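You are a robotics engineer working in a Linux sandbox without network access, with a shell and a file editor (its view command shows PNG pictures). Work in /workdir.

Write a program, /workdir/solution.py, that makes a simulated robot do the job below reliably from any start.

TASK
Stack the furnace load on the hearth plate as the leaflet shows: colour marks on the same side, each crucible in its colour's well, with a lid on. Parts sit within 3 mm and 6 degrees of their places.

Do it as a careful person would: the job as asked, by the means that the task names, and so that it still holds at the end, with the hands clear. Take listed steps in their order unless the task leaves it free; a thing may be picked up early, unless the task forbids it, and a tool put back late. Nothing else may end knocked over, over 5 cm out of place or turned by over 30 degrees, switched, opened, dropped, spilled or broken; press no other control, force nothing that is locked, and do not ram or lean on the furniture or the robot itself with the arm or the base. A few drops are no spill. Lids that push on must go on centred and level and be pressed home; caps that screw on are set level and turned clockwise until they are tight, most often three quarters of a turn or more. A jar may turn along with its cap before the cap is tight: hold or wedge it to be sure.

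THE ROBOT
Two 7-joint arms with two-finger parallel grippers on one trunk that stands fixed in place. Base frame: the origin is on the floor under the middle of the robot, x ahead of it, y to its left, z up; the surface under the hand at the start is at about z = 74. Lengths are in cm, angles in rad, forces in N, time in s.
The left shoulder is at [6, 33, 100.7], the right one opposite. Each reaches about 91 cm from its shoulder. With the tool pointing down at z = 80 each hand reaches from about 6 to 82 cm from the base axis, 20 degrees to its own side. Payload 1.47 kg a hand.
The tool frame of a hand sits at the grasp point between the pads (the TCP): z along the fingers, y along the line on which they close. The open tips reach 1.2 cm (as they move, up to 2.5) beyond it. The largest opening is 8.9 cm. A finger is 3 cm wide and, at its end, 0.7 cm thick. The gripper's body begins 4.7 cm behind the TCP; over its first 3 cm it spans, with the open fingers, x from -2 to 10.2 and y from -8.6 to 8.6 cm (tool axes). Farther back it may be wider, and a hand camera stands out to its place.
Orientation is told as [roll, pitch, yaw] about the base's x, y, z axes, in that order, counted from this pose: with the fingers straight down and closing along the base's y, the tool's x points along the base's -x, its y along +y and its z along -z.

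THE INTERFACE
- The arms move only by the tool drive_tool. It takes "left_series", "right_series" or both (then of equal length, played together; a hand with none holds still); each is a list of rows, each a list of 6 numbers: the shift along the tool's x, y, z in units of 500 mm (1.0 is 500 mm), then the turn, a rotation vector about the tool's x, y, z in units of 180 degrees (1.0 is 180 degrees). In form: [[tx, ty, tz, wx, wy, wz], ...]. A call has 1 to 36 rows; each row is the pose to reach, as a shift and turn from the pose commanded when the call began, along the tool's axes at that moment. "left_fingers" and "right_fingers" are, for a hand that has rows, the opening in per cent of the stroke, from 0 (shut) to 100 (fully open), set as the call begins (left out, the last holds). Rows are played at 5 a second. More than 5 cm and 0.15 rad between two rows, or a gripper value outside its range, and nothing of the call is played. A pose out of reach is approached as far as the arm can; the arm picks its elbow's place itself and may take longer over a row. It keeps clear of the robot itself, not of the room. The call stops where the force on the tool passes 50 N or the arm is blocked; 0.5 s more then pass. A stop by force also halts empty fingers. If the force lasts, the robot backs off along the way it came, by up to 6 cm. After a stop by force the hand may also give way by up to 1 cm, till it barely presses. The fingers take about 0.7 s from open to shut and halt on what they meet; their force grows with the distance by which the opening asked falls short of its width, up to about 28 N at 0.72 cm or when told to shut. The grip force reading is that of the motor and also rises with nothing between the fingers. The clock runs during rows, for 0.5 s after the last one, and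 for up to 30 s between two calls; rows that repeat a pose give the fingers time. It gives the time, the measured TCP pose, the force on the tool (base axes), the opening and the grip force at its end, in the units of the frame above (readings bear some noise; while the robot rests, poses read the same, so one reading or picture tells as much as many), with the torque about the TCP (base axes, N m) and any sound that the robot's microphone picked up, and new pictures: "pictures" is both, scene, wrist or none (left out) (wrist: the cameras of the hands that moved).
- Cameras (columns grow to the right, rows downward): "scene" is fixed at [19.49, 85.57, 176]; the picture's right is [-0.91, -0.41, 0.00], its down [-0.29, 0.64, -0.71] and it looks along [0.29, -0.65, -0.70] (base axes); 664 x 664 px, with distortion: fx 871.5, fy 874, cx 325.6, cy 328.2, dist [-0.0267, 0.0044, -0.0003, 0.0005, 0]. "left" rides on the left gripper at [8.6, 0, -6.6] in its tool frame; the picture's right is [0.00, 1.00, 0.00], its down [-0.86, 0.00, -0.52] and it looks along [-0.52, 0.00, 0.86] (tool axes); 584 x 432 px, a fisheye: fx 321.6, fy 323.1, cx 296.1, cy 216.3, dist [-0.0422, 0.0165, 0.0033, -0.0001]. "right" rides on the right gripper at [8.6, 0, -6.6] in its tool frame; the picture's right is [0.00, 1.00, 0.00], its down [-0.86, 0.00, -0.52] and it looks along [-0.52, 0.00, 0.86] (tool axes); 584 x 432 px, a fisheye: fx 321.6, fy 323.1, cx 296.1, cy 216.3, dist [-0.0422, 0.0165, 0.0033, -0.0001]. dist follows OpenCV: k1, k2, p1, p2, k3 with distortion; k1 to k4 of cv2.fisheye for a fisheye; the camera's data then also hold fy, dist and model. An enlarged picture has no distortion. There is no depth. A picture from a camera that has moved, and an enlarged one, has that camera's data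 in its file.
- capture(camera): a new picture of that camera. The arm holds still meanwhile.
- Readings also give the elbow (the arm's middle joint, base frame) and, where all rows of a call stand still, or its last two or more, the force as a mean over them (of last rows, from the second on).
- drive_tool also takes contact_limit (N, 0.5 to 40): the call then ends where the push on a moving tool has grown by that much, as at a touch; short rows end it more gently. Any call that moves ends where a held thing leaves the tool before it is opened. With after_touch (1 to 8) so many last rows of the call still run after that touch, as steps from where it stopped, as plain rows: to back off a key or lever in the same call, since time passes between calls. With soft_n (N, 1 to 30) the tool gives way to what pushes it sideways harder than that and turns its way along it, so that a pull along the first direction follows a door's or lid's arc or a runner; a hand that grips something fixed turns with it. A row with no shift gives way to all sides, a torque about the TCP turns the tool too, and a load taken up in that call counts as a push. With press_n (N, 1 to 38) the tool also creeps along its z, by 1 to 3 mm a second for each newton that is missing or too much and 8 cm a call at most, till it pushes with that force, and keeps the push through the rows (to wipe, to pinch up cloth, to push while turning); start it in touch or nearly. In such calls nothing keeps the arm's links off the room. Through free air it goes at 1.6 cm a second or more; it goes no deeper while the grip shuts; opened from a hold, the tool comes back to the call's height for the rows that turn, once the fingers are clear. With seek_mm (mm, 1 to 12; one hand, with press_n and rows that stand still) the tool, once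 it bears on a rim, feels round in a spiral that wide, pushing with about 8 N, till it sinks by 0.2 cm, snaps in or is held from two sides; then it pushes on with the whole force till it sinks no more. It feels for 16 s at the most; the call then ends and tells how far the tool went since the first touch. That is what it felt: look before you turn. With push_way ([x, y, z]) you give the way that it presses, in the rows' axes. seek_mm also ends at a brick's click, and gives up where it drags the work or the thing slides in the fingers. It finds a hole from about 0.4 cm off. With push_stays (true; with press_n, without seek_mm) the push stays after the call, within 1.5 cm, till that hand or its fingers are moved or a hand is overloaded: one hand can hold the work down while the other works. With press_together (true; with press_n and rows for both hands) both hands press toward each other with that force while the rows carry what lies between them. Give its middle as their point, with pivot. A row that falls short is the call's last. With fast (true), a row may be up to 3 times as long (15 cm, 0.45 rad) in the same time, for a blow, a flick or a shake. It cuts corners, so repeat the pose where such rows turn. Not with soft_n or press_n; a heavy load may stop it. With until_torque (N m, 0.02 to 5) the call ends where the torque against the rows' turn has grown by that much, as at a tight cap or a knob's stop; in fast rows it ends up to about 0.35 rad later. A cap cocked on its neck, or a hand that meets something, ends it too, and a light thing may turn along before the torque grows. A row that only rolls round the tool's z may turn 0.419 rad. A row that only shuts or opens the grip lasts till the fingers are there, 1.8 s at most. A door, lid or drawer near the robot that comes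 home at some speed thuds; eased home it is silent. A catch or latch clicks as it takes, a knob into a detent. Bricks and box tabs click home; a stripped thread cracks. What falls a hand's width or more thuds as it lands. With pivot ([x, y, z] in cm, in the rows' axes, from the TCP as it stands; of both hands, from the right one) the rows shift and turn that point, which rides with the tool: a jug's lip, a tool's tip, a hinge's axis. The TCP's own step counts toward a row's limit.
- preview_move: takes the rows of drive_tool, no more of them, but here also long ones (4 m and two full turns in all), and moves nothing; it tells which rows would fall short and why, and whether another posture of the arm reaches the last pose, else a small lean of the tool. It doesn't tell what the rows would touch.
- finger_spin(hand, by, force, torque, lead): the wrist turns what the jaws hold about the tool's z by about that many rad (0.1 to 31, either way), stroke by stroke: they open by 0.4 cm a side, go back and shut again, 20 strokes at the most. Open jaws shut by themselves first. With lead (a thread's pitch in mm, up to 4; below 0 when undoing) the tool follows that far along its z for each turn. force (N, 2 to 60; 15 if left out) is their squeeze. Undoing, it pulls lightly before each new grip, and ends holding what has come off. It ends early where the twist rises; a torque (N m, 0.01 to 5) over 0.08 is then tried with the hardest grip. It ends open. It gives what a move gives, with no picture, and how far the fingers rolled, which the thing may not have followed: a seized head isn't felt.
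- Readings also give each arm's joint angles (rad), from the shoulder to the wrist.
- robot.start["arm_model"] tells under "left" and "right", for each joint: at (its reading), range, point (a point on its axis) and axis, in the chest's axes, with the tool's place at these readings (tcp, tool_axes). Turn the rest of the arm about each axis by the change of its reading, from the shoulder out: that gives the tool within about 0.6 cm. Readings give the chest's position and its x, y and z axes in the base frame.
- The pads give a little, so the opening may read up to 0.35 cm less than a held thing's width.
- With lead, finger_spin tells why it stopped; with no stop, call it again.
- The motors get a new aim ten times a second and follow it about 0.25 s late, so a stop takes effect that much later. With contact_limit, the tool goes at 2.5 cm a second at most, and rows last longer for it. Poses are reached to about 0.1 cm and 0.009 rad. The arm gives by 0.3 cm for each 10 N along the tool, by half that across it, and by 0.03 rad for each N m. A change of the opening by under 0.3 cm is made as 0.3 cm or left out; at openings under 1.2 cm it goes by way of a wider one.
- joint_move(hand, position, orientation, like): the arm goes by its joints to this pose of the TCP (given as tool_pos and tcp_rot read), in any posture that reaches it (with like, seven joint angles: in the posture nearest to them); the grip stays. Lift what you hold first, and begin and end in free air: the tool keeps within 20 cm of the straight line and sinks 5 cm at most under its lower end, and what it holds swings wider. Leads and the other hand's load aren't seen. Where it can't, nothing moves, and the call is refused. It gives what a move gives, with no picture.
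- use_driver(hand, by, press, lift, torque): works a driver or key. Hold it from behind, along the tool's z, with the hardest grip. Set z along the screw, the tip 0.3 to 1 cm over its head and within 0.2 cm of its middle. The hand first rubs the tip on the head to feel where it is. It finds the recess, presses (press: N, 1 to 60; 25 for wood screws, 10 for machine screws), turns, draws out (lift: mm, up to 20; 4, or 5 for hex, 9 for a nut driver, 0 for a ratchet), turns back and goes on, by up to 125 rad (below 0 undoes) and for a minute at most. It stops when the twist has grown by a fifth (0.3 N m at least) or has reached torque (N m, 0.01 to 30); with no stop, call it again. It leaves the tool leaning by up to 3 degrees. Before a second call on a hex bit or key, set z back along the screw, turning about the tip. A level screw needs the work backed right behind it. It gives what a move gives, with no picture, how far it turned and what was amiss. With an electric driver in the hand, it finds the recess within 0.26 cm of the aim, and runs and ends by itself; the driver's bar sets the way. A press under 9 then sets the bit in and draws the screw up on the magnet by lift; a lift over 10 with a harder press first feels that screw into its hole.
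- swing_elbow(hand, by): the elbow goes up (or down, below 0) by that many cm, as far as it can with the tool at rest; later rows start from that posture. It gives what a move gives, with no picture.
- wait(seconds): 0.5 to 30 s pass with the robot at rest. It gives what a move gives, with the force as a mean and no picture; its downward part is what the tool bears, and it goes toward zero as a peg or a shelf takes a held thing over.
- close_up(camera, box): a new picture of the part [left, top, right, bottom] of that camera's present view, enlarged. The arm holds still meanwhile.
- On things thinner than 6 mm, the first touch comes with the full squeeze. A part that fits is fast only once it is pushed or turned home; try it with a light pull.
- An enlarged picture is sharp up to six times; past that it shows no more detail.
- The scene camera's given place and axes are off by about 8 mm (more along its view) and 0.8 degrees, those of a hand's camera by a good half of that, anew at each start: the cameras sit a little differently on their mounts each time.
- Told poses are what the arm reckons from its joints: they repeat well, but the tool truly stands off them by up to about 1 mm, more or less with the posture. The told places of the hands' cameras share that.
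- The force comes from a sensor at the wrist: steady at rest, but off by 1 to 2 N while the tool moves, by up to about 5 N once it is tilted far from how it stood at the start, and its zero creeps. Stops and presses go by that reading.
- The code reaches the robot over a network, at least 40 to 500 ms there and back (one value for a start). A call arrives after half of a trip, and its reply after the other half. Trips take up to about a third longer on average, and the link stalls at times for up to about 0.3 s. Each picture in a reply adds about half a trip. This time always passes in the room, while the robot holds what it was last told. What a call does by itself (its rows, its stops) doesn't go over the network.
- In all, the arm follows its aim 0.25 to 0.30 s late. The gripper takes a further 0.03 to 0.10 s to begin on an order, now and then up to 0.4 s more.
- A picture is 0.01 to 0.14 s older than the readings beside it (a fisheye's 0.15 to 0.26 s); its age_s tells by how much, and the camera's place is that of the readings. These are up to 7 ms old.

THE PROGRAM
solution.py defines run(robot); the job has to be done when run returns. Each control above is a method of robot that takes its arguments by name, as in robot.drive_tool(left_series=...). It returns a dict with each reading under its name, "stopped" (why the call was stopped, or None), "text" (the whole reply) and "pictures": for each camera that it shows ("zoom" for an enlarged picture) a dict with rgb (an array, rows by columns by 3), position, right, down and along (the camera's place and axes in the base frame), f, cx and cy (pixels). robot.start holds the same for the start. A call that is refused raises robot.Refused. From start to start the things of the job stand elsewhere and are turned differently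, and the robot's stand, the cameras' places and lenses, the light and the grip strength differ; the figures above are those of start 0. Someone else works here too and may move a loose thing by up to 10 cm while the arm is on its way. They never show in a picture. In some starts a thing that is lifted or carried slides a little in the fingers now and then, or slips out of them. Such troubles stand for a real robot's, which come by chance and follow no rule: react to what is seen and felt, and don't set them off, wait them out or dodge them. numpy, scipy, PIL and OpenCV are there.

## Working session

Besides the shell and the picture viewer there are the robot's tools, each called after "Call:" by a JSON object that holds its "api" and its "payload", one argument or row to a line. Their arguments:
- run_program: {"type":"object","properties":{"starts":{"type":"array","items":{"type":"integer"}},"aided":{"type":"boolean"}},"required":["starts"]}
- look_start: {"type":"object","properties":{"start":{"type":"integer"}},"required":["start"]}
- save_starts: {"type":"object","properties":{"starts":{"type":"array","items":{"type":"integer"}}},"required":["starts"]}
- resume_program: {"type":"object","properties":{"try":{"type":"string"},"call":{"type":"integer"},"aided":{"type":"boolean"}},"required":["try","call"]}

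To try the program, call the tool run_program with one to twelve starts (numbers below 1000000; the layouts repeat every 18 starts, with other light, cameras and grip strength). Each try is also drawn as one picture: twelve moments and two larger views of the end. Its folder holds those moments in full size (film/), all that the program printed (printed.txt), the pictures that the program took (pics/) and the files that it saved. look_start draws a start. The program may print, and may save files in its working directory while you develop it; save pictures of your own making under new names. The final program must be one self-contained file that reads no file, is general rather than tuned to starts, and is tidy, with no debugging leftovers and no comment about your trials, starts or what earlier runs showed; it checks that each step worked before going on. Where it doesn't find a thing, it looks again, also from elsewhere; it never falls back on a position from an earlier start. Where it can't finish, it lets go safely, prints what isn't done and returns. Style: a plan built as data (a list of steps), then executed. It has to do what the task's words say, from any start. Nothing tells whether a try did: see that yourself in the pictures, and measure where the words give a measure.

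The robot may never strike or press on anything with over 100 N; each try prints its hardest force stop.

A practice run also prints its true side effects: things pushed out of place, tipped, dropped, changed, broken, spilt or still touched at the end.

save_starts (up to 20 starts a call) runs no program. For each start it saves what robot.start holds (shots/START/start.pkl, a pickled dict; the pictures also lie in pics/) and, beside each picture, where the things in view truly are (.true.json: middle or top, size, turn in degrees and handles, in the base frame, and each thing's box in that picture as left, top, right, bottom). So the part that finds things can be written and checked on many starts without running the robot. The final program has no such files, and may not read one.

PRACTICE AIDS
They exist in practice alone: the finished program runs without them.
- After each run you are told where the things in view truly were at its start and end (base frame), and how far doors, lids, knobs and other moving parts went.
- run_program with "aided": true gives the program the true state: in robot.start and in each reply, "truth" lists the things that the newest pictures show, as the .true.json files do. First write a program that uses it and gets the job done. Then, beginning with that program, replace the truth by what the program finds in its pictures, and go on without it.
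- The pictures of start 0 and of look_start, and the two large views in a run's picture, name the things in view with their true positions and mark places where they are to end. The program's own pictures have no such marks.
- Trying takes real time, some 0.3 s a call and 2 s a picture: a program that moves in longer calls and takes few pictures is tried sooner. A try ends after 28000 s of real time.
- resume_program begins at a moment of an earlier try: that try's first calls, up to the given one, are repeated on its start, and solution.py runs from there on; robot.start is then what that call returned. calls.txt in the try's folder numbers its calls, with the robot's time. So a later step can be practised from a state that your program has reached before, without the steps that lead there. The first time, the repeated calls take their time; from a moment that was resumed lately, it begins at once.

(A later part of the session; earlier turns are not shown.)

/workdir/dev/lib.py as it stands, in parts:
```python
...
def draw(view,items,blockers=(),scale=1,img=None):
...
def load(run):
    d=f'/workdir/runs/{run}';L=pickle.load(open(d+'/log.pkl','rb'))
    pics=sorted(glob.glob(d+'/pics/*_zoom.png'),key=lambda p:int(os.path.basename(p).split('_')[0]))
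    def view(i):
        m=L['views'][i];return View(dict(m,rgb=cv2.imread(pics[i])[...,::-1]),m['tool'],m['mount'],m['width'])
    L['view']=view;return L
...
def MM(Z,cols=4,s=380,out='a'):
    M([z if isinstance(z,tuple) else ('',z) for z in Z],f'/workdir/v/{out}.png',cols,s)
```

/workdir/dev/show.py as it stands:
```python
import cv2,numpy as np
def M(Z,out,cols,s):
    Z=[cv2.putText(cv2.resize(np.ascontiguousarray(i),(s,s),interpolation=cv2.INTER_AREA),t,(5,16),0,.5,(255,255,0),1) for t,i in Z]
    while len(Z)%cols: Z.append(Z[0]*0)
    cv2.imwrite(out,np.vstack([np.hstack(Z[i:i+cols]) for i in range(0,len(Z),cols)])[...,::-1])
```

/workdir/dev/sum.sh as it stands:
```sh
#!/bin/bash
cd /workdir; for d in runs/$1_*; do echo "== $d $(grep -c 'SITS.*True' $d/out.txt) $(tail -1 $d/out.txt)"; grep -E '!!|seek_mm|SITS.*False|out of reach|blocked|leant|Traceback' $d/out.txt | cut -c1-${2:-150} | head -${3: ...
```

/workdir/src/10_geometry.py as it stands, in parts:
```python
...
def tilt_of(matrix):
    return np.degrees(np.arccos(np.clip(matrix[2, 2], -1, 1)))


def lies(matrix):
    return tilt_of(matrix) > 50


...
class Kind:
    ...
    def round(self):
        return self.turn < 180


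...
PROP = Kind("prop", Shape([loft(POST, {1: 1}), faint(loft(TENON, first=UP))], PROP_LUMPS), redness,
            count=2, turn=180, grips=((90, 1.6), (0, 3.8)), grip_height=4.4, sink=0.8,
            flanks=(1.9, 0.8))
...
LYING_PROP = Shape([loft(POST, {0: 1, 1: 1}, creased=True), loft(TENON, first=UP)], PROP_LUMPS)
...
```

Call:
{"api": "run_program", "payload": {
  "starts": [20011,31416,47777,58213,60004,77123,81818,93456,104729,250001,333333,420042]
}}

```text
start 20011: the program ran to its end; ended at 908 s after 425 calls; force stops 0; side effects: none; picture: runs/033_start20011/film.png
truly, at the start (base frame, cm): hearth plate middle [62.6, -12.2, 75.5], turned -91.0 degrees; kiln shelf middle [76.5, -13.0, 75.1], turned -90.0 degrees; kiln prop middle [75.8, 20.7, 78.4], turned -90.0 degrees; kiln prop middle [74.2, -47.0, 78.4], turned -90.0 degrees; firing ring middle [70.0, 26.9, 75.0], turned -90.0 degrees; red powder crucible middle [75.9, 16.4, 76.4], turned -156.0 degrees; crucible lid middle [63.8, 14.3, 75.5], turned -90.0 degrees; green powder crucible middle [61.7, 19.5, 76.4], turned -162.0 degrees; crucible lid middle [72.0, 6.2, 75.6], turned 34.0 degrees; yellow powder crucible middle [68.4, -47.0, 76.4], turned -90.0 degrees; crucible lid middle [78.1, 7.3, 75.5], turned 174.0 degrees; blue powder crucible middle [62.2, -34.2, 76.4], turned -90.0 degrees; crucible lid middle [58.8, 11.9, 75.3], turned 143.0 degrees; black powder crucible middle [63.8, 7.9, 76.4], turned -90.0 degrees; crucible lid middle [62.2, -47.0, 75.5], turned -90.0 degrees; pink powder crucible middle [70.0, 20.7, 76.4], turned -90.0 degrees
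truly, at the end (base frame, cm): hearth plate middle [62.6, -12.2, 75.5], turned -91.0 degrees; kiln shelf middle [62.6, -12.2, 82.7], turned -91.0 degrees; kiln prop middle [62.8, -0.7, 79.2], turned -91.0 degrees; kiln prop middle [62.4, -23.8, 79.2], turned -91.0 degrees; firing ring middle [59.1, -12.1, 76.6], turned -137.0 degrees; red powder crucible middle [62.8, -5.0, 77.5], turned 125.0 degrees; crucible lid middle [62.6, -9.7, 86.7], turned -105.0 degrees; green powder crucible middle [62.7, -9.8, 77.5], turned 120.0 degrees; crucible lid middle [62.7, -14.6, 86.7], turned 33.0 degrees; yellow powder crucible middle [62.7, -14.6, 77.5], turned -16.0 degrees; crucible lid middle [62.6, -19.4, 86.7], turned 143.0 degrees; blue powder crucible middle [62.5, -19.4, 77.5], turned -16.0 degrees; crucible lid middle [62.8, -5.0, 79.6], turned -158.0 degrees; black powder crucible middle [62.7, -5.1, 84.6], turned -75.0 degrees; crucible lid middle [62.7, -5.0, 86.7], turned -60.0 degrees; pink powder crucible middle [62.7, -9.8, 84.6], turned -159.0 degrees
green crucible: the part is not between the fingers

start 31416: the program ran to its end; ended at 806 s after 401 calls; force stops 0; side effects: none; picture: runs/033_start31416/film.png
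truly, at the start (base frame, cm): hearth plate middle [57.9, 0.7, 75.5], turned -84.0 degrees; kiln shelf middle [71.5, 2.0, 75.1], turned -90.0 degrees; kiln prop middle [69.4, 35.3, 78.4], turned -149.0 degrees; kiln prop middle [69.9, -32.6, 78.4], turned -89.0 degrees; firing ring middle [65.0, 41.9, 75.0], turned -90.0 degrees; red powder crucible middle [65.0, 29.3, 76.4], turned -90.0 degrees; crucible lid middle [60.0, 30.3, 75.5], turned -73.0 degrees; green powder crucible middle [53.2, 28.3, 76.0], turned -158.0 degrees; crucible lid middle [59.4, 23.1, 75.5], turned -164.0 degrees; yellow powder crucible middle [64.1, -32.8, 76.4], turned -89.0 degrees; crucible lid middle [72.9, 26.6, 75.5], turned -163.0 degrees; blue powder crucible middle [57.6, -20.1, 76.4], turned -89.0 degrees; crucible lid middle [65.4, 23.5, 75.5], turned 76.0 degrees; black powder crucible middle [53.7, 33.8, 76.0], turned 126.0 degrees; crucible lid middle [57.9, -32.9, 75.5], turned -89.0 degrees; pink powder crucible middle [65.0, 35.7, 76.4], turned -90.0 degrees
truly, at the end (base frame, cm): hearth plate middle [57.9, 0.7, 75.5], turned -84.0 degrees; kiln shelf middle [57.8, 0.6, 82.7], turned -84.0 degrees; kiln prop middle [56.6, 12.2, 79.2], turned 96.0 degrees; kiln prop middle [59.1, -10.9, 79.2], turned -84.0 degrees; firing ring middle [54.3, 0.4, 76.6], turned -128.0 degrees; red powder crucible middle [57.1, 7.8, 77.5], turned -155.0 degrees; crucible lid middle [57.2, 7.7, 86.7], turned -82.0 degrees; green powder crucible middle [57.7, 3.1, 77.5], turned 119.0 degrees; crucible lid middle [57.1, 7.8, 79.6], turned -142.0 degrees; yellow powder crucible middle [58.2, -1.7, 77.5], turned -142.0 degrees; crucible lid middle [57.6, 3.0, 86.7], turned 128.0 degrees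; blue powder crucible middle [58.7, -6.5, 77.5], turned -23.0 degrees; crucible lid middle [57.7, 3.1, 79.6], turned 22.0 degrees; black powder crucible middle [57.1, 7.7, 84.6], turned 99.0 degrees; crucible lid middle [58.6, -6.4, 86.7], turned -22.0 degrees; pink powder crucible middle [57.6, 3.0, 84.6], turned -146.0 degrees

start 47777: the program ran to its end; ended at 831 s after 403 calls; force stops 0; side effects: none; picture: runs/033_start47777/film.png
truly, at the start (base frame, cm): hearth plate middle [57.4, 6.5, 75.5], turned -94.0 degrees; kiln shelf middle [70.1, 7.2, 75.1], turned -90.0 degrees; kiln prop middle [70.4, 40.2, 78.4], turned -89.0 degrees; kiln prop middle [70.8, -26.9, 78.4], turned -90.0 degrees; firing ring middle [64.5, 46.3, 75.0], turned -89.0 degrees; red powder crucible middle [71.2, 33.2, 76.4], turned 132.0 degrees; crucible lid middle [57.1, 32.9, 75.5], turned -172.0 degrees; green powder crucible middle [53.6, 25.6, 76.0], turned -122.0 degrees; crucible lid middle [64.9, 27.3, 75.5], turned -89.0 degrees; yellow powder crucible middle [65.0, -26.9, 76.4], turned -90.0 degrees; crucible lid middle [62.2, 39.1, 75.5], turned 149.0 degrees; blue powder crucible middle [58.8, -14.1, 76.4], turned -90.0 degrees; crucible lid middle [71.7, 26.8, 75.5], turned 78.0 degrees; black powder crucible middle [64.1, 33.4, 76.4], turned -72.0 degrees; crucible lid middle [58.8, -26.9, 75.5], turned -90.0 degrees; pink powder crucible middle [56.6, 40.1, 76.4], turned -122.0 degrees
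truly, at the end (base frame, cm): hearth plate middle [57.4, 6.5, 75.5], turned -94.0 degrees; kiln shelf middle [57.4, 6.4, 82.7], turned -94.0 degrees; kiln prop middle [58.1, 18.0, 79.2], turned -94.0 degrees; kiln prop middle [56.7, -5.1, 79.2], turned -94.0 degrees; firing ring middle [53.8, 6.7, 76.6], turned -138.0 degrees; red powder crucible middle [57.9, 13.6, 77.5], turned 55.0 degrees; crucible lid middle [58.0, 13.5, 86.7], turned 169.0 degrees; green powder crucible middle [57.6, 8.8, 77.5], turned -64.0 degrees; crucible lid middle [57.9, 13.6, 79.6], turned -93.0 degrees; yellow powder crucible middle [57.3, 4.1, 77.5], turned -32.0 degrees; crucible lid middle [57.0, -0.9, 86.7], turned 86.0 degrees; blue powder crucible middle [57.0, -0.7, 77.5], turned -37.0 degrees; crucible lid middle [57.6, 8.8, 86.7], turned -31.0 degrees; black powder crucible middle [57.9, 13.5, 84.6], turned -93.0 degrees; crucible lid middle [57.1, -0.6, 79.6], turned -19.0 degrees; pink powder crucible middle [57.6, 8.8, 84.6], turned 143.0 degrees

start 58213: the program ran to its end; ended at 822 s after 397 calls; force stops 0; side effects: none; picture: runs/033_start58213/film.png
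truly, at the start (base frame, cm): hearth plate middle [56.5, -7.3, 75.5], turned -95.0 degrees; kiln shelf middle [69.3, -6.9, 75.1], turned -89.0 degrees; kiln prop middle [70.8, 25.7, 78.4], turned -90.0 degrees; kiln prop middle [69.7, -42.0, 78.4], turned -93.0 degrees; firing ring middle [65.0, 31.9, 75.0], turned -90.0 degrees; red powder crucible middle [65.4, 12.0, 76.4], turned -148.0 degrees; crucible lid middle [53.3, 15.9, 75.1], turned 174.0 degrees; green powder crucible middle [65.3, 21.1, 76.4], turned 180.0 degrees; crucible lid middle [53.2, 26.7, 75.1], turned -61.0 degrees; yellow powder crucible middle [63.9, -41.7, 76.4], turned -93.0 degrees; crucible lid middle [71.2, 19.3, 75.5], turned -90.0 degrees; blue powder crucible middle [58.4, -28.6, 76.4], turned -93.0 degrees; crucible lid middle [60.2, 17.8, 75.5], turned -9.0 degrees; black powder crucible middle [58.7, 24.0, 76.4], turned 110.0 degrees; crucible lid middle [57.7, -41.4, 75.5], turned -93.0 degrees; pink powder crucible middle [65.0, 25.7, 76.4], turned -90.0 degrees
truly, at the end (base frame, cm): hearth plate middle [56.5, -7.3, 75.5], turned -95.0 degrees; kiln shelf middle [56.5, -7.3, 82.7], turned -95.0 degrees; kiln prop middle [57.5, 4.2, 79.2], turned -95.0 degrees; kiln prop middle [55.5, -18.9, 79.2], turned -95.0 degrees; firing ring middle [52.9, -7.0, 76.6], turned -94.0 degrees; red powder crucible middle [57.1, -0.2, 77.5], turned 146.0 degrees; crucible lid middle [57.2, -0.1, 79.6], turned -175.0 degrees; green powder crucible middle [56.7, -5.0, 77.5], turned 178.0 degrees; crucible lid middle [56.8, -4.9, 86.7], turned -126.0 degrees; yellow powder crucible middle [56.3, -9.7, 77.5], turned -26.0 degrees; crucible lid middle [57.2, -0.2, 86.7], turned -94.0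 degrees; blue powder crucible middle [55.9, -14.4, 77.5], turned -23.0 degrees; crucible lid middle [56.8, -5.0, 79.6], turned -57.0 degrees; black powder crucible middle [57.2, -0.2, 84.6], turned 87.0 degrees; crucible lid middle [56.0, -14.3, 86.7], turned -23.0 degrees; pink powder crucible middle [56.7, -4.9, 84.6], turned -142.0 degrees

start 60004: the program ran to its end; ended at 877 s after 425 calls; force stops 0; side effects: none; picture: runs/033_start60004/film.png
truly, at the start (base frame, cm): hearth plate middle [59.8, -1.8, 75.5], turned 92.0 degrees; kiln shelf middle [71.5, -3.0, 75.1], turned -90.0 degrees; kiln prop middle [72.0, 31.7, 78.4], turned -109.0 degrees; kiln prop middle [70.2, -37.5, 78.4], turned -85.0 degrees; firing ring middle [65.0, 36.9, 75.0], turned -90.0 degrees; red powder crucible middle [72.5, 17.3, 76.4], turned -77.0 degrees; crucible lid middle [53.8, 28.9, 75.3], turned -134.0 degrees; green powder crucible middle [61.0, 30.4, 76.4], turned -20.0 degrees; crucible lid middle [65.0, 17.9, 75.5], turned -90.0 degrees; yellow powder crucible middle [64.4, -38.0, 76.4], turned -85.0 degrees; crucible lid middle [53.3, 22.7, 75.1], turned 100.0 degrees; blue powder crucible middle [57.1, -25.8, 76.4], turned -85.0 degrees; crucible lid middle [58.5, 16.1, 75.6], turned -126.0 degrees; black powder crucible middle [69.7, 22.9, 76.4], turned -44.0 degrees; crucible lid middle [58.2, -38.6, 75.5], turned -85.0 degrees; pink powder crucible middle [59.4, 25.5, 76.4], turned -23.0 degrees
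truly, at the end (base frame, cm): hearth plate middle [59.8, -1.8, 75.5], turned 92.0 degrees; kiln shelf middle [59.9, -1.7, 82.7], turned 92.0 degrees; kiln prop middle [59.5, 9.8, 79.2], turned -88.0 degrees; kiln prop middle [60.2, -13.4, 79.2], turned -88.0 degrees; firing ring middle [63.4, -1.6, 76.6], turned -162.0 degrees; red powder crucible middle [60.1, -9.0, 77.5], turned -121.0 degrees; crucible lid middle [59.7, 5.4, 86.7], turned 151.0 degrees; green powder crucible middle [59.9, -4.2, 77.5], turned 179.0 degrees; crucible lid middle [59.9, -4.3, 79.6], turned -133.0 degrees; yellow powder crucible middle [59.7, 0.6, 77.5], turned -22.0 degrees; crucible lid middle [59.8, 0.6, 79.6], turned 56.0 degrees; blue powder crucible middle [59.6, 5.4, 77.5], turned -173.0 degrees; crucible lid middle [59.6, 5.4, 79.6], turned 75.0 degrees; black powder crucible middle [60.2, -9.0, 84.6], turned -72.0 degrees; crucible lid middle [59.9, 0.7, 86.7], turned -22.0 degrees; pink powder crucible middle [60.0, -4.2, 84.6], turned -78.0 degrees
lid of the blue crucible: the lid of the blue crucible does not sit right

start 77123: the program ran to its end; ended at 531 s after 124 calls; force stops 0; side effects: none; picture: runs/033_start77123/film.png
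truly, at the start (base frame, cm): hearth plate middle [63.5, -8.3, 75.5], turned -88.0 degrees; kiln shelf middle [76.5, -8.0, 75.1], turned -90.0 degrees; kiln prop middle [71.4, 23.1, 78.4], turned -96.0 degrees; kiln prop middle [73.9, -40.7, 78.4], turned -89.0 degrees; firing ring middle [70.0, 31.9, 75.0], turned -90.0 degrees; red powder crucible middle [71.7, 18.0, 76.4], turned -161.0 degrees; crucible lid middle [66.5, 26.2, 75.5], turned -94.0 degrees; green powder crucible middle [77.4, 25.9, 76.4], turned -165.0 degrees; crucible lid middle [70.0, 12.9, 75.5], turned -90.0 degrees; yellow powder crucible middle [68.1, -40.8, 76.4], turned -89.0 degrees; crucible lid middle [76.2, 19.3, 75.5], turned -90.0 degrees; blue powder crucible middle [61.7, -28.1, 76.4], turned -89.0 degrees; crucible lid middle [76.2, 12.9, 75.5], turned -90.0 degrees; black powder crucible middle [63.8, 12.9, 76.4], turned -90.0 degrees; crucible lid middle [61.9, -40.9, 75.5], turned -89.0 degrees; pink powder crucible middle [58.5, 24.6, 76.0], turned -50.0 degrees
truly, at the end (base frame, cm): hearth plate middle [63.5, -8.3, 75.5], turned -88.0 degrees; kiln shelf middle [76.5, -8.0, 75.1], turned -90.0 degrees; kiln prop middle [63.1, 3.3, 79.2], turned -87.0 degrees; kiln prop middle [70.5, -38.3, 77.0], turned -69.0 degrees; firing ring middle [70.0, 31.9, 75.0], turned -90.0 degrees; red powder crucible middle [71.7, 18.0, 76.4], turned -161.0 degrees; crucible lid middle [66.5, 26.2, 75.5], turned -94.0 degrees; green powder crucible middle [77.4, 25.9, 76.4], turned -165.0 degrees; crucible lid middle [70.0, 12.9, 75.5], turned -90.0 degrees; yellow powder crucible middle [68.0, -40.8, 76.4], turned -89.0 degrees; crucible lid middle [76.2, 19.3, 75.5], turned -90.0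 degrees; blue powder crucible middle [61.7, -28.1, 76.4], turned -89.0 degrees; crucible lid middle [76.2, 12.9, 75.5], turned -90.0 degrees; black powder crucible middle [63.8, 12.9, 76.4], turned -90.0 degrees; crucible lid middle [61.9, -40.9, 75.5], turned -89.0 degrees; pink powder crucible middle [58.5, 24.6, 76.0], turned -50.0 degrees
second prop: the part slipped out of the fingers
second prop: the fingers met something on the way down
second prop: the fingers met something on the way down
second prop: the fingers met something on the way down
second prop: the part is not between the fingers
second prop: no hand can reach the part
second prop: the fingers met something on the way down
second prop: the fingers met something on the way down
Giving up (the fingers met something on the way down). Not done: second prop, firing ring, red crucible, green crucible, yellow crucible, blue crucible, lid of the red crucible, lid of the green crucible, lid of the yellow crucible, lid of the blue crucible, inspect the lower tier, shelf, black crucible, pink crucible, purple crucible, orange crucible, lid of the black crucible, lid of the pink crucible, lid of the purple crucible, lid of the orange crucible, inspect the upper tier, take the hands away

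start 81818: the program ran to its end; ended at 773 s after 399 calls; force stops 0; side effects: none; picture: runs/033_start81818/film.png
truly, at the start (base frame, cm): hearth plate middle [55.8, -9.4, 75.5], turned -84.0 degrees; kiln shelf middle [69.7, -8.7, 75.1], turned -86.0 degrees; kiln prop middle [73.8, 21.3, 78.4], turned 163.0 degrees; kiln prop middle [71.1, -42.2, 78.4], turned -84.0 degrees; firing ring middle [65.6, 32.8, 75.0], turned -91.0 degrees; red powder crucible middle [53.6, 19.6, 76.0], turned 73.0 degrees; crucible lid middle [53.6, 26.3, 75.1], turned 65.0 degrees; green powder crucible middle [59.3, 26.7, 76.4], turned -91.0 degrees; crucible lid middle [65.2, 13.8, 75.5], turned -91.0 degrees; yellow powder crucible middle [65.4, -42.8, 76.4], turned -84.0 degrees; crucible lid middle [67.4, 21.7, 75.5], turned -1.0 degrees; blue powder crucible middle [57.8, -30.7, 76.4], turned -84.0 degrees; crucible lid middle [71.4, 13.7, 75.5], turned -91.0 degrees; black powder crucible middle [59.0, 18.6, 76.4], turned -23.0 degrees; crucible lid middle [59.2, -43.4, 75.5], turned -84.0 degrees; pink powder crucible middle [65.5, 26.6, 76.4], turned -91.0 degrees
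truly, at the end (base frame, cm): hearth plate middle [55.8, -9.4, 75.5], turned -84.0 degrees; kiln shelf middle [55.8, -9.4, 82.7], turned -84.0 degrees; kiln prop middle [54.7, 2.1, 79.2], turned 96.0 degrees; kiln prop middle [57.0, -20.9, 79.2], turned -85.0 degrees; firing ring middle [52.3, -9.8, 76.6], turned -159.0 degrees; red powder crucible middle [55.1, -2.3, 77.5], turned 18.0 degrees; crucible lid middle [56.5, -16.5, 86.7], turned 40.0 degrees; green powder crucible middle [55.6, -7.1, 77.5], turned 170.0 degrees; crucible lid middle [55.1, -2.3, 79.6], turned -130.0 degrees; yellow powder crucible middle [56.1, -11.8, 77.5], turned -123.0 degrees; crucible lid middle [55.5, -7.1, 86.7], turned -54.0 degrees; blue powder crucible middle [56.6, -16.5, 77.5], turned -21.0 degrees; crucible lid middle [55.0, -2.3, 86.7], turned -116.0 degrees; black powder crucible middle [55.0, -2.3, 84.6], turned -49.0 degrees; crucible lid middle [56.2, -11.8, 86.7], turned -49.0 degrees; pink powder crucible middle [55.6, -7.1, 84.6], turned -119.0 degrees

start 93456: the program ran to its end; ended at 855 s after 402 calls; force stops 0; side effects: none; picture: runs/033_start93456/film.png
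truly, at the start (base frame, cm): hearth plate middle [55.9, -3.4, 75.5], turned -93.0 degrees; kiln shelf middle [71.3, -2.2, 75.1], turned -91.0 degrees; kiln prop middle [70.8, 30.7, 78.4], turned -90.0 degrees; kiln prop middle [69.9, -37.8, 78.4], turned -93.0 degrees; firing ring middle [65.0, 36.9, 75.0], turned -90.0 degrees; red powder crucible middle [70.4, 17.6, 76.4], turned -87.0 degrees; crucible lid middle [53.2, 27.9, 75.1], turned 105.0 degrees; green powder crucible middle [58.8, 30.7, 76.4], turned -90.0 degrees; crucible lid middle [65.0, 17.9, 75.5], turned -90.0 degrees; yellow powder crucible middle [64.1, -37.6, 76.4], turned -93.0 degrees; crucible lid middle [53.8, 14.2, 75.3], turned -89.0 degrees; blue powder crucible middle [58.5, -24.5, 76.4], turned -93.0 degrees; crucible lid middle [72.1, 24.3, 75.5], turned 126.0 degrees; black powder crucible middle [65.8, 25.3, 76.4], turned 25.0 degrees; crucible lid middle [57.9, -37.3, 75.5], turned -93.0 degrees; pink powder crucible middle [59.3, 18.3, 76.4], turned 156.0 degrees
truly, at the end (base frame, cm): hearth plate middle [55.9, -3.4, 75.5], turned -93.0 degrees; kiln shelf middle [56.0, -3.4, 82.7], turned -93.0 degrees; kiln prop middle [56.7, 8.2, 79.2], turned -93.0 degrees; kiln prop middle [55.3, -15.0, 79.2], turned -93.0 degrees; firing ring middle [52.4, -3.1, 76.6], turned -122.0 degrees; red powder crucible middle [56.4, 3.8, 77.5], turned -152.0 degrees; crucible lid middle [56.5, 3.7, 86.7], turned 102.0 degrees; green powder crucible middle [56.1, -1.0, 77.5], turned 145.0 degrees; crucible lid middle [56.2, -1.0, 79.6], turned -138.0 degrees; yellow powder crucible middle [55.9, -5.7, 77.5], turned -35.0 degrees; crucible lid middle [56.5, 3.8, 79.6], turned -106.0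 degrees; blue powder crucible middle [55.6, -10.5, 77.5], turned -5.0 degrees; crucible lid middle [56.2, -1.1, 86.7], turned 49.0 degrees; black powder crucible middle [56.4, 3.8, 84.6], turned -9.0 degrees; crucible lid middle [55.6, -10.5, 86.7], turned -35.0 degrees; pink powder crucible middle [56.1, -1.0, 84.6], turned 108.0 degrees

start 104729: the program ran to its end; ended at 823 s after 401 calls; force stops 0; side effects: none; picture: runs/033_start104729/film.png
truly, at the start (base frame, cm): hearth plate middle [57.4, 6.5, 75.5], turned -94.0 degrees; kiln shelf middle [70.1, 7.2, 75.1], turned -90.0 degrees; kiln prop middle [70.4, 40.2, 78.4], turned -89.0 degrees; kiln prop middle [70.8, -26.9, 78.4], turned -90.0 degrees; firing ring middle [64.5, 46.3, 75.0], turned -89.0 degrees; red powder crucible middle [71.2, 33.2, 76.4], turned 132.0 degrees; crucible lid middle [57.1, 32.9, 75.5], turned -172.0 degrees; green powder crucible middle [53.6, 25.6, 76.0], turned -122.0 degrees; crucible lid middle [64.9, 27.3, 75.5], turned -89.0 degrees; yellow powder crucible middle [65.0, -26.9, 76.4], turned -90.0 degrees; crucible lid middle [62.2, 39.1, 75.5], turned 149.0 degrees; blue powder crucible middle [58.8, -14.1, 76.4], turned -90.0 degrees; crucible lid middle [71.7, 26.8, 75.5], turned 78.0 degrees; black powder crucible middle [64.1, 33.4, 76.4], turned -72.0 degrees; crucible lid middle [58.8, -26.9, 75.5], turned -90.0 degrees; pink powder crucible middle [56.6, 40.1, 76.4], turned -122.0 degrees
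truly, at the end (base frame, cm): hearth plate middle [57.4, 6.5, 75.5], turned -94.0 degrees; kiln shelf middle [57.3, 6.4, 82.7], turned -94.0 degrees; kiln prop middle [58.1, 18.0, 79.2], turned -94.0 degrees; kiln prop middle [56.6, -5.1, 79.2], turned -94.0 degrees; firing ring middle [53.9, 6.7, 76.6], turned -138.0 degrees; red powder crucible middle [57.9, 13.6, 77.5], turned 49.0 degrees; crucible lid middle [57.8, 13.5, 86.7], turned 170.0 degrees; green powder crucible middle [57.6, 8.9, 77.5], turned -172.0 degrees; crucible lid middle [58.0, 13.6, 79.6], turned -92.0 degrees; yellow powder crucible middle [57.3, 4.1, 77.5], turned -76.0 degrees; crucible lid middle [56.9, -0.8, 86.7], turned 86.0 degrees; blue powder crucible middle [57.0, -0.7, 77.5], turned -35.0 degrees; crucible lid middle [57.5, 8.8, 86.7], turned -16.0 degrees; black powder crucible middle [57.8, 13.6, 84.6], turned -92.0 degrees; crucible lid middle [57.3, 4.0, 86.7], turned -79.0 degrees; pink powder crucible middle [57.5, 8.7, 84.6], turned 165.0 degrees

start 250001: the program ran to its end; ended at 817 s after 403 calls; force stops 0; side effects: none; picture: runs/033_start250001/film.png
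truly, at the start (base frame, cm): hearth plate middle [62.8, 2.1, 75.5], turned -83.0 degrees; kiln shelf middle [76.5, 2.0, 75.1], turned -90.0 degrees; kiln prop middle [75.8, 35.7, 78.4], turned -90.0 degrees; kiln prop middle [74.1, -32.3, 78.4], turned -97.0 degrees; firing ring middle [70.0, 41.9, 75.0], turned -90.0 degrees; red powder crucible middle [58.6, 23.8, 76.0], turned 101.0 degrees; crucible lid middle [64.7, 28.1, 75.5], turned -112.0 degrees; green powder crucible middle [64.7, 33.7, 76.4], turned -37.0 degrees; crucible lid middle [58.8, 33.8, 75.3], turned 12.0 degrees; yellow powder crucible middle [68.3, -31.6, 76.4], turned -97.0 degrees; crucible lid middle [74.4, 29.5, 75.5], turned -77.0 degrees; blue powder crucible middle [63.7, -18.1, 76.4], turned -97.0 degrees; crucible lid middle [72.2, 21.5, 75.5], turned 96.0 degrees; black powder crucible middle [66.0, 22.6, 76.4], turned -23.0 degrees; crucible lid middle [62.2, -30.8, 75.5], turned -97.0 degrees; pink powder crucible middle [70.0, 35.7, 76.4], turned -90.0 degrees
truly, at the end (base frame, cm): hearth plate middle [62.8, 2.1, 75.5], turned -83.0 degrees; kiln shelf middle [62.8, 2.0, 82.7], turned -83.0 degrees; kiln prop middle [61.5, 13.6, 79.2], turned -84.0 degrees; kiln prop middle [64.2, -9.5, 79.2], turned -83.0 degrees; firing ring middle [59.3, 1.7, 76.6], turned -114.0 degrees; red powder crucible middle [62.1, 9.2, 77.5], turned 52.0 degrees; crucible lid middle [63.2, -0.3, 79.6], turned -149.0 degrees; green powder crucible middle [62.6, 4.5, 77.5], turned -152.0 degrees; crucible lid middle [62.5, 4.3, 86.7], turned -44.0 degrees; yellow powder crucible middle [63.2, -0.3, 77.5], turned -146.0 degrees; crucible lid middle [62.0, 9.1, 86.7], turned -100.0 degrees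; blue powder crucible middle [63.8, -5.0, 77.5], turned -46.0 degrees; crucible lid middle [62.1, 9.2, 79.6], turned 57.0 degrees; black powder crucible middle [62.0, 9.1, 84.6], turned -59.0 degrees; crucible lid middle [63.7, -5.0, 79.6], turned -32.0 degrees; pink powder crucible middle [62.5, 4.3, 84.6], turned -143.0 degrees

start 333333: the program ran to its end; ended at 880 s after 411 calls; force stops 0; side effects: none; picture: runs/033_start333333/film.png
truly, at the start (base frame, cm): hearth plate middle [58.1, -13.4, 75.5], turned -98.0 degrees; kiln shelf middle [71.5, -13.0, 75.1], turned -90.0 degrees; kiln prop middle [71.3, 20.4, 78.4], turned -89.0 degrees; kiln prop middle [70.8, -46.9, 78.4], turned -90.0 degrees; firing ring middle [65.4, 26.5, 75.0], turned -89.0 degrees; red powder crucible middle [71.8, 15.8, 76.4], turned 61.0 degrees; crucible lid middle [53.8, 21.0, 75.1], turned -117.0 degrees; green powder crucible middle [64.9, 7.8, 76.4], turned -121.0 degrees; crucible lid middle [65.5, 18.5, 75.5], turned 9.0 degrees; yellow powder crucible middle [65.0, -46.9, 76.4], turned -90.0 degrees; crucible lid middle [53.8, 10.1, 75.1], turned 93.0 degrees; blue powder crucible middle [58.8, -34.1, 76.4], turned -90.0 degrees; crucible lid middle [73.8, 6.0, 75.5], turned -33.0 degrees; black powder crucible middle [59.5, 7.4, 76.4], turned -89.0 degrees; crucible lid middle [58.8, -46.9, 75.5], turned -90.0 degrees; pink powder crucible middle [60.8, 15.0, 76.4], turned 119.0 degrees
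truly, at the end (base frame, cm): hearth plate middle [58.1, -13.4, 75.5], turned -98.0 degrees; kiln shelf middle [58.1, -13.5, 82.7], turned -98.0 degrees; kiln prop middle [59.8, -2.0, 79.2], turned -98.0 degrees; kiln prop middle [56.5, -24.9, 79.2], turned -98.0 degrees; firing ring middle [54.6, -12.9, 76.6], turned -127.0 degrees; red powder crucible middle [59.2, -6.3, 77.5], turned -7.0 degrees; crucible lid middle [57.9, -15.8, 86.7], turned -154.0 degrees; green powder crucible middle [58.4, -11.1, 77.5], turned -98.0 degrees; crucible lid middle [59.3, -6.4, 86.7], turned -8.0 degrees; yellow powder crucible middle [57.8, -15.8, 77.5], turned -143.0 degrees; crucible lid middle [59.2, -6.4, 79.6], turned 116.0 degrees; blue powder crucible middle [57.2, -20.6, 77.5], turned -22.0 degrees; crucible lid middle [57.2, -20.6, 86.7], turned -71.0 degrees; black powder crucible middle [59.2, -6.4, 84.6], turned -98.0 degrees; crucible lid middle [58.6, -11.1, 86.7], turned -7.0 degrees; pink powder crucible middle [58.6, -11.1, 84.6], turned 113.0 degrees
pink crucible: the part is not between the fingers

start 420042: the program ran to its end; ended at 876 s after 404 calls; force stops 0; side effects: none; picture: runs/033_start420042/film.png
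truly, at the start (base frame, cm): hearth plate middle [63.8, -1.8, 75.5], turned -88.0 degrees; kiln shelf middle [76.5, -3.0, 75.1], turned -90.0 degrees; kiln prop middle [76.1, 24.1, 78.4], turned -163.0 degrees; kiln prop middle [75.4, -37.3, 78.4], turned -94.0 degrees; firing ring middle [70.0, 36.9, 75.0], turned -90.0 degrees; red powder crucible middle [58.6, 30.5, 76.0], turned 157.0 degrees; crucible lid middle [68.8, 24.8, 75.5], turned 55.0 degrees; green powder crucible middle [77.6, 31.3, 76.4], turned -116.0 degrees; crucible lid middle [70.0, 17.9, 75.5], turned -90.0 degrees; yellow powder crucible middle [69.7, -36.9, 76.4], turned -94.0 degrees; crucible lid middle [65.3, 19.0, 75.5], turned 80.0 degrees; blue powder crucible middle [64.3, -23.7, 76.4], turned -94.0 degrees; crucible lid middle [76.0, 16.1, 75.6], turned -94.0 degrees; black powder crucible middle [58.4, 22.3, 76.0], turned -129.0 degrees; crucible lid middle [63.5, -36.5, 75.5], turned -94.0 degrees; pink powder crucible middle [68.2, 30.6, 76.4], turned -107.0 degrees
truly, at the end (base frame, cm): hearth plate middle [63.8, -1.8, 75.5], turned -88.0 degrees; kiln shelf middle [63.8, -1.7, 82.7], turned -88.0 degrees; kiln prop middle [63.5, 9.8, 79.2], turned 92.0 degrees; kiln prop middle [64.2, -13.4, 79.2], turned -88.0 degrees; firing ring middle [60.2, -1.8, 76.6], turned -118.0 degrees; red powder crucible middle [63.6, 5.3, 77.5], turned 84.0 degrees; crucible lid middle [63.6, 5.4, 86.7], turned 56.0 degrees; green powder crucible middle [63.8, 0.6, 77.5], turned -49.0 degrees; crucible lid middle [63.7, 0.6, 79.6], turned -149.0 degrees; yellow powder crucible middle [63.9, -4.2, 77.5], turned -150.0 degrees; crucible lid middle [63.6, 5.3, 79.6], turned 96.0 degrees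; blue powder crucible middle [64.1, -9.0, 77.5], turned -33.0 degrees; crucible lid middle [63.8, 0.6, 86.7], turned -62.0 degrees; black powder crucible middle [63.6, 5.5, 84.6], turned -141.0 degrees; crucible lid middle [64.1, -9.0, 79.6], turned -33.0 degrees; pink powder crucible middle [63.8, 0.6, 84.6], turned -168.0 degrees
```

```bash
cd /workdir; dev/sum.sh 033; sed -n '/STEP second prop/,$p' runs/033_start77123/out.txt | cut -c1-200 | grep -v SITS | head -90
```

```text
== runs/033_start104729 31  822.5 cpu 148.90858509699999
 644.0   c310 right {'press_n': 8, 'seek_mm': 3} [57.23, 4.05, 86.99] w 2.64 F [-2.6, -0.4, 9.5]  the right tool went since the first touch: [-0.19, -
== runs/033_start20011 31  907.9 cpu 157.87619665100001
 288.6 !! put the part is not between the fingers
 832.5   SITS lid of the purple crucible False [0.07 0.08 -0.42|-74.9 -0.2 2.1] s0.98 sh0.63
 832.5 !! confirm lid of the purple crucible
 842.0   SITS lid of the purple crucible False [0.14 0.22 -0.38|-74.9 1.2 2.4] s0.87 sh0.55
 882.8   SITS lid of the orange crucible False [0.03 -0.06 -0.38|-119.9 -1.2 3.8] s0.88 sh0.57
 882.8 !! confirm lid of the orange crucible
== runs/033_start250001 31  817.2 cpu 147.469687988
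== runs/033_start31416 31  806.1 cpu 144.995874121
== runs/033_start333333 31  879.6 cpu 151.619111769
 594.0 !! put the part is not between the fingers
== runs/033_start420042 31  875.8 cpu 148.525500961
== runs/033_start47777 31  830.5 cpu 152.923327288
 649.0   c311 right {'press_n': 8, 'seek_mm': 3} [57.29, 3.89, 86.9] w 2.64 F [0.0, 0.0, 7.3]  the right tool went since the first touch: [-0.11, -0.2
== runs/033_start58213 31  822.0 cpu 151.728011892
== runs/033_start60004 31  876.9 cpu 139.49758530199998
 497.3   SITS lid of the blue crucible False [0.05 0.12 0.25|-45.0 1.1 10.3] s0.71 sh1.00
 497.3 !! confirm lid of the blue crucible
 499.1   SITS lid of the blue crucible False [0.21 0.27 0.27|-45.0 0.9 15.7] s0.91 sh1.00
 502.6   SITS lid of the blue crucible False [0.26 0.22 0.30|-45.0 0.8 16.6] s0.81 sh1.00
 502.6 !! confirm the lid of the blue crucible does not sit right
 502.6 !! put the lid of the blue crucible does not sit right
== runs/033_start77123 2  531.1 cpu 620.914418146
 195.9 !! put the part slipped out of the fingers
 223.7 !! put the fingers met something on the way down
 232.8 !! put the fingers met something on the way down
 242.3 !! put the fingers met something on the way down
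 252.0 !! put the part is not between the fingers
 257.2 !! choose no hand can reach the part
 257.2 !! put no hand can reach the part
 516.6 !! put the fingers met something on the way down
 525.2 !! put the fingers met something on the way down
 525.2 !! GIVE UP Traceback (most recent call last):
    self.pick(self.unblocked(self.approach(place)))
== runs/033_start81818 31  773.3 cpu 145.774245282
== runs/033_start93456 31  854.8 cpu 136.677812112
 170.2 == STEP second prop
 170.2   grasp right True [73.87 -40.92 74.59|91.5 0.0 -0.0] tool [ 2. -0. -0.] w 1.6 cost 1.8
 187.9   c65 right {'contact_limit': 4} [73.8, -40.9, 82.09] w 2.68 F [-0.2, 0.0, 0.1]  
 187.9     v20 measure prop [73.90 -40.91 74.64|90.9 -0.0 -0.0] d [ 0.06 -0.01  0.07] tool [0.1  0.01 7.45] s0.91 sh1.00
 187.9     v20 measure prop [73.85 -40.91 74.59|90.8 -0.0 -0.0] d [ 0.33 -0.01  0.42] tool [0.05 0.01 7.5 ] s0.91 sh1.00
 190.2   c67 right {'contact_limit': 4} [73.96, -40.89, 81.57] w 2.68 F [-0.4, -0.3, 0.1]  
 192.1   c68 right {'right_fingers': 0.0} [73.96, -40.89, 81.59] w 1.61 F [-0.5, -0.4, -0.1]  
 193.7   c69 right {} [73.86, -40.88, 91.68] w 0.0 F [-0.9, -0.4, 0.6] stopped in row 5 (right hand): the held thing left the tool; the commanded pose is now the measured one 
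 195.9 !! put the part slipped out of the fingers
 195.9 == SURVEY
 207.6   plate [63.55 -8.41 76.17|-87.7 0.0 0.0]
 207.6 == STEP second prop
 207.6   grasp right True [87.11 -28.36 74.61|89.9 -2.1 -12.7] tool [ -1. -23.   2.] w 1.6 cost 82.5
 223.7   c80 right {'contact_limit': 4} [85.14, -28.58, 85.01] w 2.68 F [0.6, -0.2, -1.2] TOUCH 
 223.7 !! put the fingers met something on the way down
 223.7 == STEP second prop
 223.7   grasp right True [87.11 -28.36 74.61|89.9 -2.1 -12.7] tool [ -1. -23.   2.] w 1.6 cost 87.5
 232.8   c84 right {'contact_limit': 4} [85.11, -28.54, 83.19] w 2.68 F [0.1, -0.9, -1.3] TOUCH 
 232.8 !! put the fingers met something on the way down
 232.8 == STEP second prop
 232.8   grasp right True [87.11 -28.36 74.61|89.9 -2.1 -12.7] tool [ -1. -23.   2.] w 1.6 cost 92.5
 242.3   c88 right {'contact_limit': 4} [85.17, -28.69, 82.51] w 2.68 F [0.2, -0.7, -0.9] TOUCH 
 242.3 !! put the fingers met something on the way down
 242.3 == STEP second prop
 242.3   grasp right True [87.11 -28.36 74.61|89.9 -2.1 -12.7] tool [ -1. -23.   2.] w 1.6 cost 97.5
 252.0   c92 right {'contact_limit': 4} [85.12, -28.66, 82.21] w 2.68 F [-0.3, -0.7, 0.3]  
 252.0     v28 measure prop [85.23 -28.29 74.60|81.7 -0.0 -0.0] d [-0.24  0.35  0.04] tool [-2.86 -0.07  7.06] s0.55 sh0.67
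 252.0     v28 measure prop [85.11 -28.62 74.17|92.1 -0.0 0.0] d [-0.23 -0.01  0.  ] tool [-3.13  0.28  7.41] s0.23 sh0.72
 252.0 !! put the part is not between the fingers
 252.0 == STEP second prop
 257.2   v29 refresh gone new prop(85.4,-28.6,t104)
 257.2 !! choose no hand can reach the part
 257.2 !! put no hand can reach the part
 257.2 == STEP second prop
 475.4   v35 refresh gone new prop(82.0,10.9,t63)
 475.4   grasp left False [82.04 10.91 75.51|-2.9 62.8 -6.6] tool [  6. -47.  -4.] w 3.8 cost 124.8
 516.6   c118 left {'contact_limit': 4} [84.77, 11.22, 83.4] w 4.89 F [-0.1, 0.1, -0.1] TOUCH 
 516.6 !! put the fingers met something on the way down
 516.6 == STEP second prop
 516.6   grasp left False [82.04 10.91 75.51|-2.9 62.8 -6.6] tool [  6. -47.  -4.] w 3.8 cost 129.8
 525.2   c122 left {'contact_limit': 4} [84.72, 11.24, 82.85] w 4.89 F [-0.4, 0.0, -0.3] TOUCH 
 525.2 !! put the fingers met something on the way down
 525.2 !! GIVE UP Traceback (most recent call last):
  File "solution.py", line 1538, in run
    worker.execute(plan)
    ~~~~~~~~~~~~~~^^^^^^
  File "solution.py", line 1183, in execute
    getattr(self, step.action)(*step.arguments)
    ~~~~~~~~~~~~~~~~~~~~~~~~~~^^^^^^^^^^^^^^^^^
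  File "solution.py", line 1587, in _w
    try: r = old(self, *a, **k)
             ~~~^^^^^^^^^^^^^^^
  File "solution.py", line 1509, in put
    hand = self.fetch(place)
  File "solution.py", line 1405, in fetch
    self.pick(self.unblocked(self.approach(place)))
    ~~~~~~~~~^^^^^^^^^^^^^^^^^^^^^^^^^^^^^^^^^^^^^^
  File "solution.py", line 1381, in pick
    raise Trouble("the fingers met something on the way down")
<run_path>.Trouble: the fingers met something on the way down

 531.1 cpu 620.914418146
```

```bash
cd /workdir; sed -n '/STEP lid of the blue/,/STEP shelf/p' runs/033_start60004/out.txt | cut -c1-200 | head -60
```

```text
 464.4 == STEP lid of the blue crucible
 464.4   grasp left True [58.53 16.13 74.58|-0.0 -0.0 -0.0] tool [75. -0. -0.] w 1.2 cost 1.8
 477.1   c223 left {'contact_limit': 4} [58.49, 16.15, 78.9] w 2.84 F [0.1, -0.4, 0.2]  
 477.1     v65 measure lid [58.50 16.14 74.62|-0.2 -0.0 -0.0] d [-0.01  0.02  0.  ] tool [-0.    0.01  4.28] s0.88 sh0.91
 477.1     v65 measure lid [58.44 15.90 74.37|0.1 0.0 -0.0] d [0.   0.11 0.16] tool [-0.25  0.01  4.53] s0.89 sh0.94
 479.2   c225 left {'contact_limit': 4} [58.43, 15.88, 77.91] w 2.84 F [-0.3, -0.3, 0.2]  
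 480.9   c226 left {'left_fingers': 0.0} [58.5, 15.85, 78.05] w 1.19 F [0.5, 0.0, 2.5]  
 487.4     v66 grip [0.01 -0.00 3.74|75.0 -0.2 0.2] d [-0.01  0.02 -0.06] s0.75 rival 0.90 
 487.4     v66 sight_base crucible [59.66 5.45 75.66|-87.9 0.0 0.0] d [-0.   -0.01 -0.  ] tool [ 0.13 -0.07 12.63] s0.93 sh0.85
 490.8   c230 left {'contact_limit': 4} [59.68, 5.41, 83.98] w 1.19 F [0.0, 0.0, 0.1]  
 490.8     v67 grip [-0.01 -0.01 3.77|75.0 -0.2 0.3] d [-0.01  0.02 -0.03] s0.93 rival 0.73 
 490.8     v67 sight_base crucible [59.68 5.45 75.70|-87.8 -0.0 -0.0] d [ 0.02 -0.    0.04] tool [ 0.03 -0.06  8.28] s0.94 sh0.58
 494.4   c233 left {'contact_limit': 4} [59.74, 5.42, 82.75] w 1.19 F [-0.2, 0.1, 1.0] TOUCH 
 494.4   SHORT lid of the blue crucible [ 0.04 -0.01  0.3 ]
 495.9   c234 left {'left_fingers': 22.359550561797754} [59.74, 5.42, 82.75] w 2.05 F [0.0, 0.1, 0.1]  
 497.3   SITS lid of the blue crucible False [0.05 0.12 0.25|-45.0 1.1 10.3] s0.71 sh1.00
 497.3 !! confirm lid of the blue crucible
 499.1   SITS lid of the blue crucible False [0.21 0.27 0.27|-45.0 0.9 15.7] s0.91 sh1.00
 502.6   SITS lid of the blue crucible False [0.26 0.22 0.30|-45.0 0.8 16.6] s0.81 sh1.00
 502.6 !! confirm the lid of the blue crucible does not sit right
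 502.6 !! put the lid of the blue crucible does not sit right
 502.6 == STEP lid of the blue crucible
 502.6   grasp left True [59.91 5.19 78.98|-132.8 0.8 16.6] tool [-43. -17.   1.] w 1.2 cost 4.7
 515.2   c245 left {'contact_limit': 4} [59.16, 5.87, 83.18] w 2.84 F [-0.5, -0.1, -0.2]  
 515.2     v72 measure lid [59.71 5.42 79.13|-132.5 -0.0 0.0] d [ 0.17 -0.14  0.09] tool [-0.64 -0.01  4.07] s0.69 sh0.90
 517.3   c247 left {'contact_limit': 4} [59.16, 5.8, 82.46] w 2.84 F [-0.4, -0.2, 0.0]  
 519.2   c248 left {'left_fingers': 0.0} [59.17, 5.81, 82.45] w 1.19 F [-0.5, 0.0, 0.0]  
 523.2     v73 grip [-0.04 -0.02 3.54|89.9 -0.3 0.2] d [ 0.01  0.01 -0.02] s0.96 rival 0.65 
 523.2     v73 sight_base crucible [59.65 5.43 75.66|-87.8 0.0 0.0] d [-0.03 -0.01 -0.04] tool [ 0.02  0.02 12.54] s0.92 sh0.85
 526.7   c252 left {'contact_limit': 4} [59.68, 5.43, 83.78] w 1.19 F [0.1, 0.0, 0.0]  
 526.7     v74 grip [-0.04 -0.02 3.54|89.9 -0.3 0.2] d [ 0.  0. -0.] s0.97 rival 0.76 
 526.7     v74 sight_base crucible [59.66 5.43 75.70|-87.9 0.0 0.0] d [ 0.01 -0.    0.03] tool [ 0.06 -0.02  8.08] s0.92 sh0.58
 530.6   c255 left {'contact_limit': 4} [59.7, 5.33, 82.14] w 1.19 F [-0.1, -0.2, 3.0]  
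 530.6   SHORT lid of the blue crucible [ 0.03 -0.05 -0.08]
 532.1   c256 left {'left_fingers': 22.359550561797754} [59.6, 5.34, 82.05] w 1.95 F [-0.2, -0.8, 2.8]  
 533.5   SITS lid of the blue crucible True [0.00 0.04 -0.12|-74.8 0.3 -0.2] s0.97 sh1.00
 533.5 == SURVEY
 542.7   SITS first prop True [-0.10 0.01 0.09|-0.1 1.0 0.8] s0.99 sh0.71
 542.7   SITS second prop True [-0.02 -0.00 0.08|0.3 -0.5 0.7] s0.97 sh0.65
 542.7   SITS firing ring True [0.01 -0.07 -0.03|-165.1 0.2 -0.1] s1.00 sh0.77
 542.7   SITS lid of the red crucible True [0.10 0.22 -0.00|29.7 -1.5 0.3] s1.00 sh1.00
 542.7   SITS lid of the green crucible True [-0.05 0.00 0.01|120.3 -2.2 0.4] s1.00 sh1.00
 542.7   SITS lid of the yellow crucible True [0.06 -0.08 0.01|-105.0 -1.9 -1.0] s1.00 sh1.00
 542.7   SITS lid of the blue crucible True [0.02 0.08 -0.01|-74.8 0.7 0.1] s1.00 sh1.00
 542.7   plate [59.82 -1.79 76.17|91.9 0.0 0.0]
 542.7 == STEP shelf
```

```bash
cd /workdir; cat > dev/t78.py <<'E'
import sys; sys.path.insert(0,'dev')
from lib import *
L=load('033_start77123');Z=[]
print([(i,m['who']) for i,m in enumerate(L['views'])][19:])
for n in (21,24,25,28,29,35):
    v=L['view'](n)
    F=[f for f in L['fits'] if f['view']==n and f['kind']=='prop']
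    F=sorted(F,key=lambda f:-f['support'])
    for f in F[:4]: print(n,f['who'][:4],f['pose'][:3,3],round(tilt_of(f['pose'])),round(f['support'],2),round(f['share'],2))
    Z.append((f'v{n}',draw(v,[(LYING_PROP if lies(f['pose']) else PROP.shape,f['pose']) for f in F[:1]])))
MM(Z,3,580)
E
python3 dev/t78.py; sed -n '/take_stock/,+2p;/^ *[0-9.]* *\(prop\|leaflet\|shelf\|yellow\|blue\|orange\|purple\|lid\) \[/p' runs/033_start77123/out.txt | head -20
```

```text
[(19, 'approach'), (20, 'pick'), (21, 'look_at'), (22, 'look_at'), (23, 'look_at'), (24, 'approach'), (25, 'approach'), (26, 'approach'), (27, 'approach'), (28, 'pick'), (29, 'look_at'), (30, 'look_at'), (31, 'look_at'), (32, 'look_at'), (33, 'look_at'), (34, 'look_at'), (35, 'look_at'), (36, 'approach'), (37, 'approach')]
28 ['measure', 'pick', 'fetch', 'put'] [ 85.226 -28.289  74.602] 0 0.55 0.67
28 ['measure', 'pick', 'fetch', 'put'] [ 85.11  -28.122  74.89 ] 2 0.52 0.6
28 ['measure', 'pick', 'fetch', 'put'] [ 86.792 -28.271  74.575] 9 0.52 0.61
28 ['measure', 'pick', 'fetch', 'put'] [ 85.026 -28.067  74.88 ] 2 0.49 0.65
29 ['measure', 'recognise', 'discover', 'refresh'] [ 88.639 -28.681  74.558] 1 0.93 0.44
29 ['measure', 'recognise', 'discover', 'refresh'] [ 87.707 -28.681  74.678] 14 0.93 0.45
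29 ['measure', 'recognise', 'discover', 'refresh'] [ 91.26  -28.639  76.18 ] 92 0.93 0.53
29 ['measure', 'recognise', 'discover', 'refresh'] [ 84.245 -28.645  76.345] 88 0.93 0.6
35 ['measure', 'recognise', 'discover', 'refresh'] [97.271 12.832 77.231] 101 1.0 0.44
35 ['measure', 'recognise', 'discover', 'refresh'] [89.271 12.481 77.502] 77 1.0 0.46
35 ['measure', 'recognise', 'discover', 'refresh'] [89.275 12.48  77.503] 77 1.0 0.35
35 ['measure', 'recognise', 'discover', 'refresh'] [89.311 12.471 77.288] 74 1.0 0.45
 119.7    shelf [76.55 -8.13 75.75|-90.0 -0.0 0.0]
 119.7    leaflet [89.99 -7.92 87.48|-90.5 -0.6 59.3]
 119.7    prop [71.51 23.12 74.20|84.8 0.0 0.0]
 119.7    lid [76.37 19.33 74.17|0.0 0.0 -0.0]
 119.7    lid [70.13 12.81 74.17|-0.0 0.0 -0.0]
 119.7    lid [76.43 12.82 74.17|0.2 0.0 0.0]
 119.7    lid [66.42 26.26 74.54|0.0 -0.0 -0.0]
 119.7    prop [73.87 -40.92 74.59|91.5 0.0 -0.0]
 119.7    prop [87.11 -28.36 74.61|89.9 -2.1 -12.7]
 119.7    blue [61.70 -28.28 74.57|-0.1 -0.0 0.0]
 119.7    yellow [68.07 -41.00 74.59|0.1 0.0 0.0]
 119.7    purple [61.84 -34.75 74.19|-0.9 0.0 0.0]
 119.7    orange [68.01 -34.60 74.58|0.6 0.0 0.0]
 119.7    lid [74.19 -34.51 74.58|-0.1 -0.0 -0.0]
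 119.7    lid [67.90 -28.17 74.59|-0.0 -0.0 -0.0]
 119.7    lid [74.11 -28.11 74.58|0.1 -0.0 -0.0]
 119.7    lid [61.85 -41.03 74.58|0.0 -0.0 -0.0]
```

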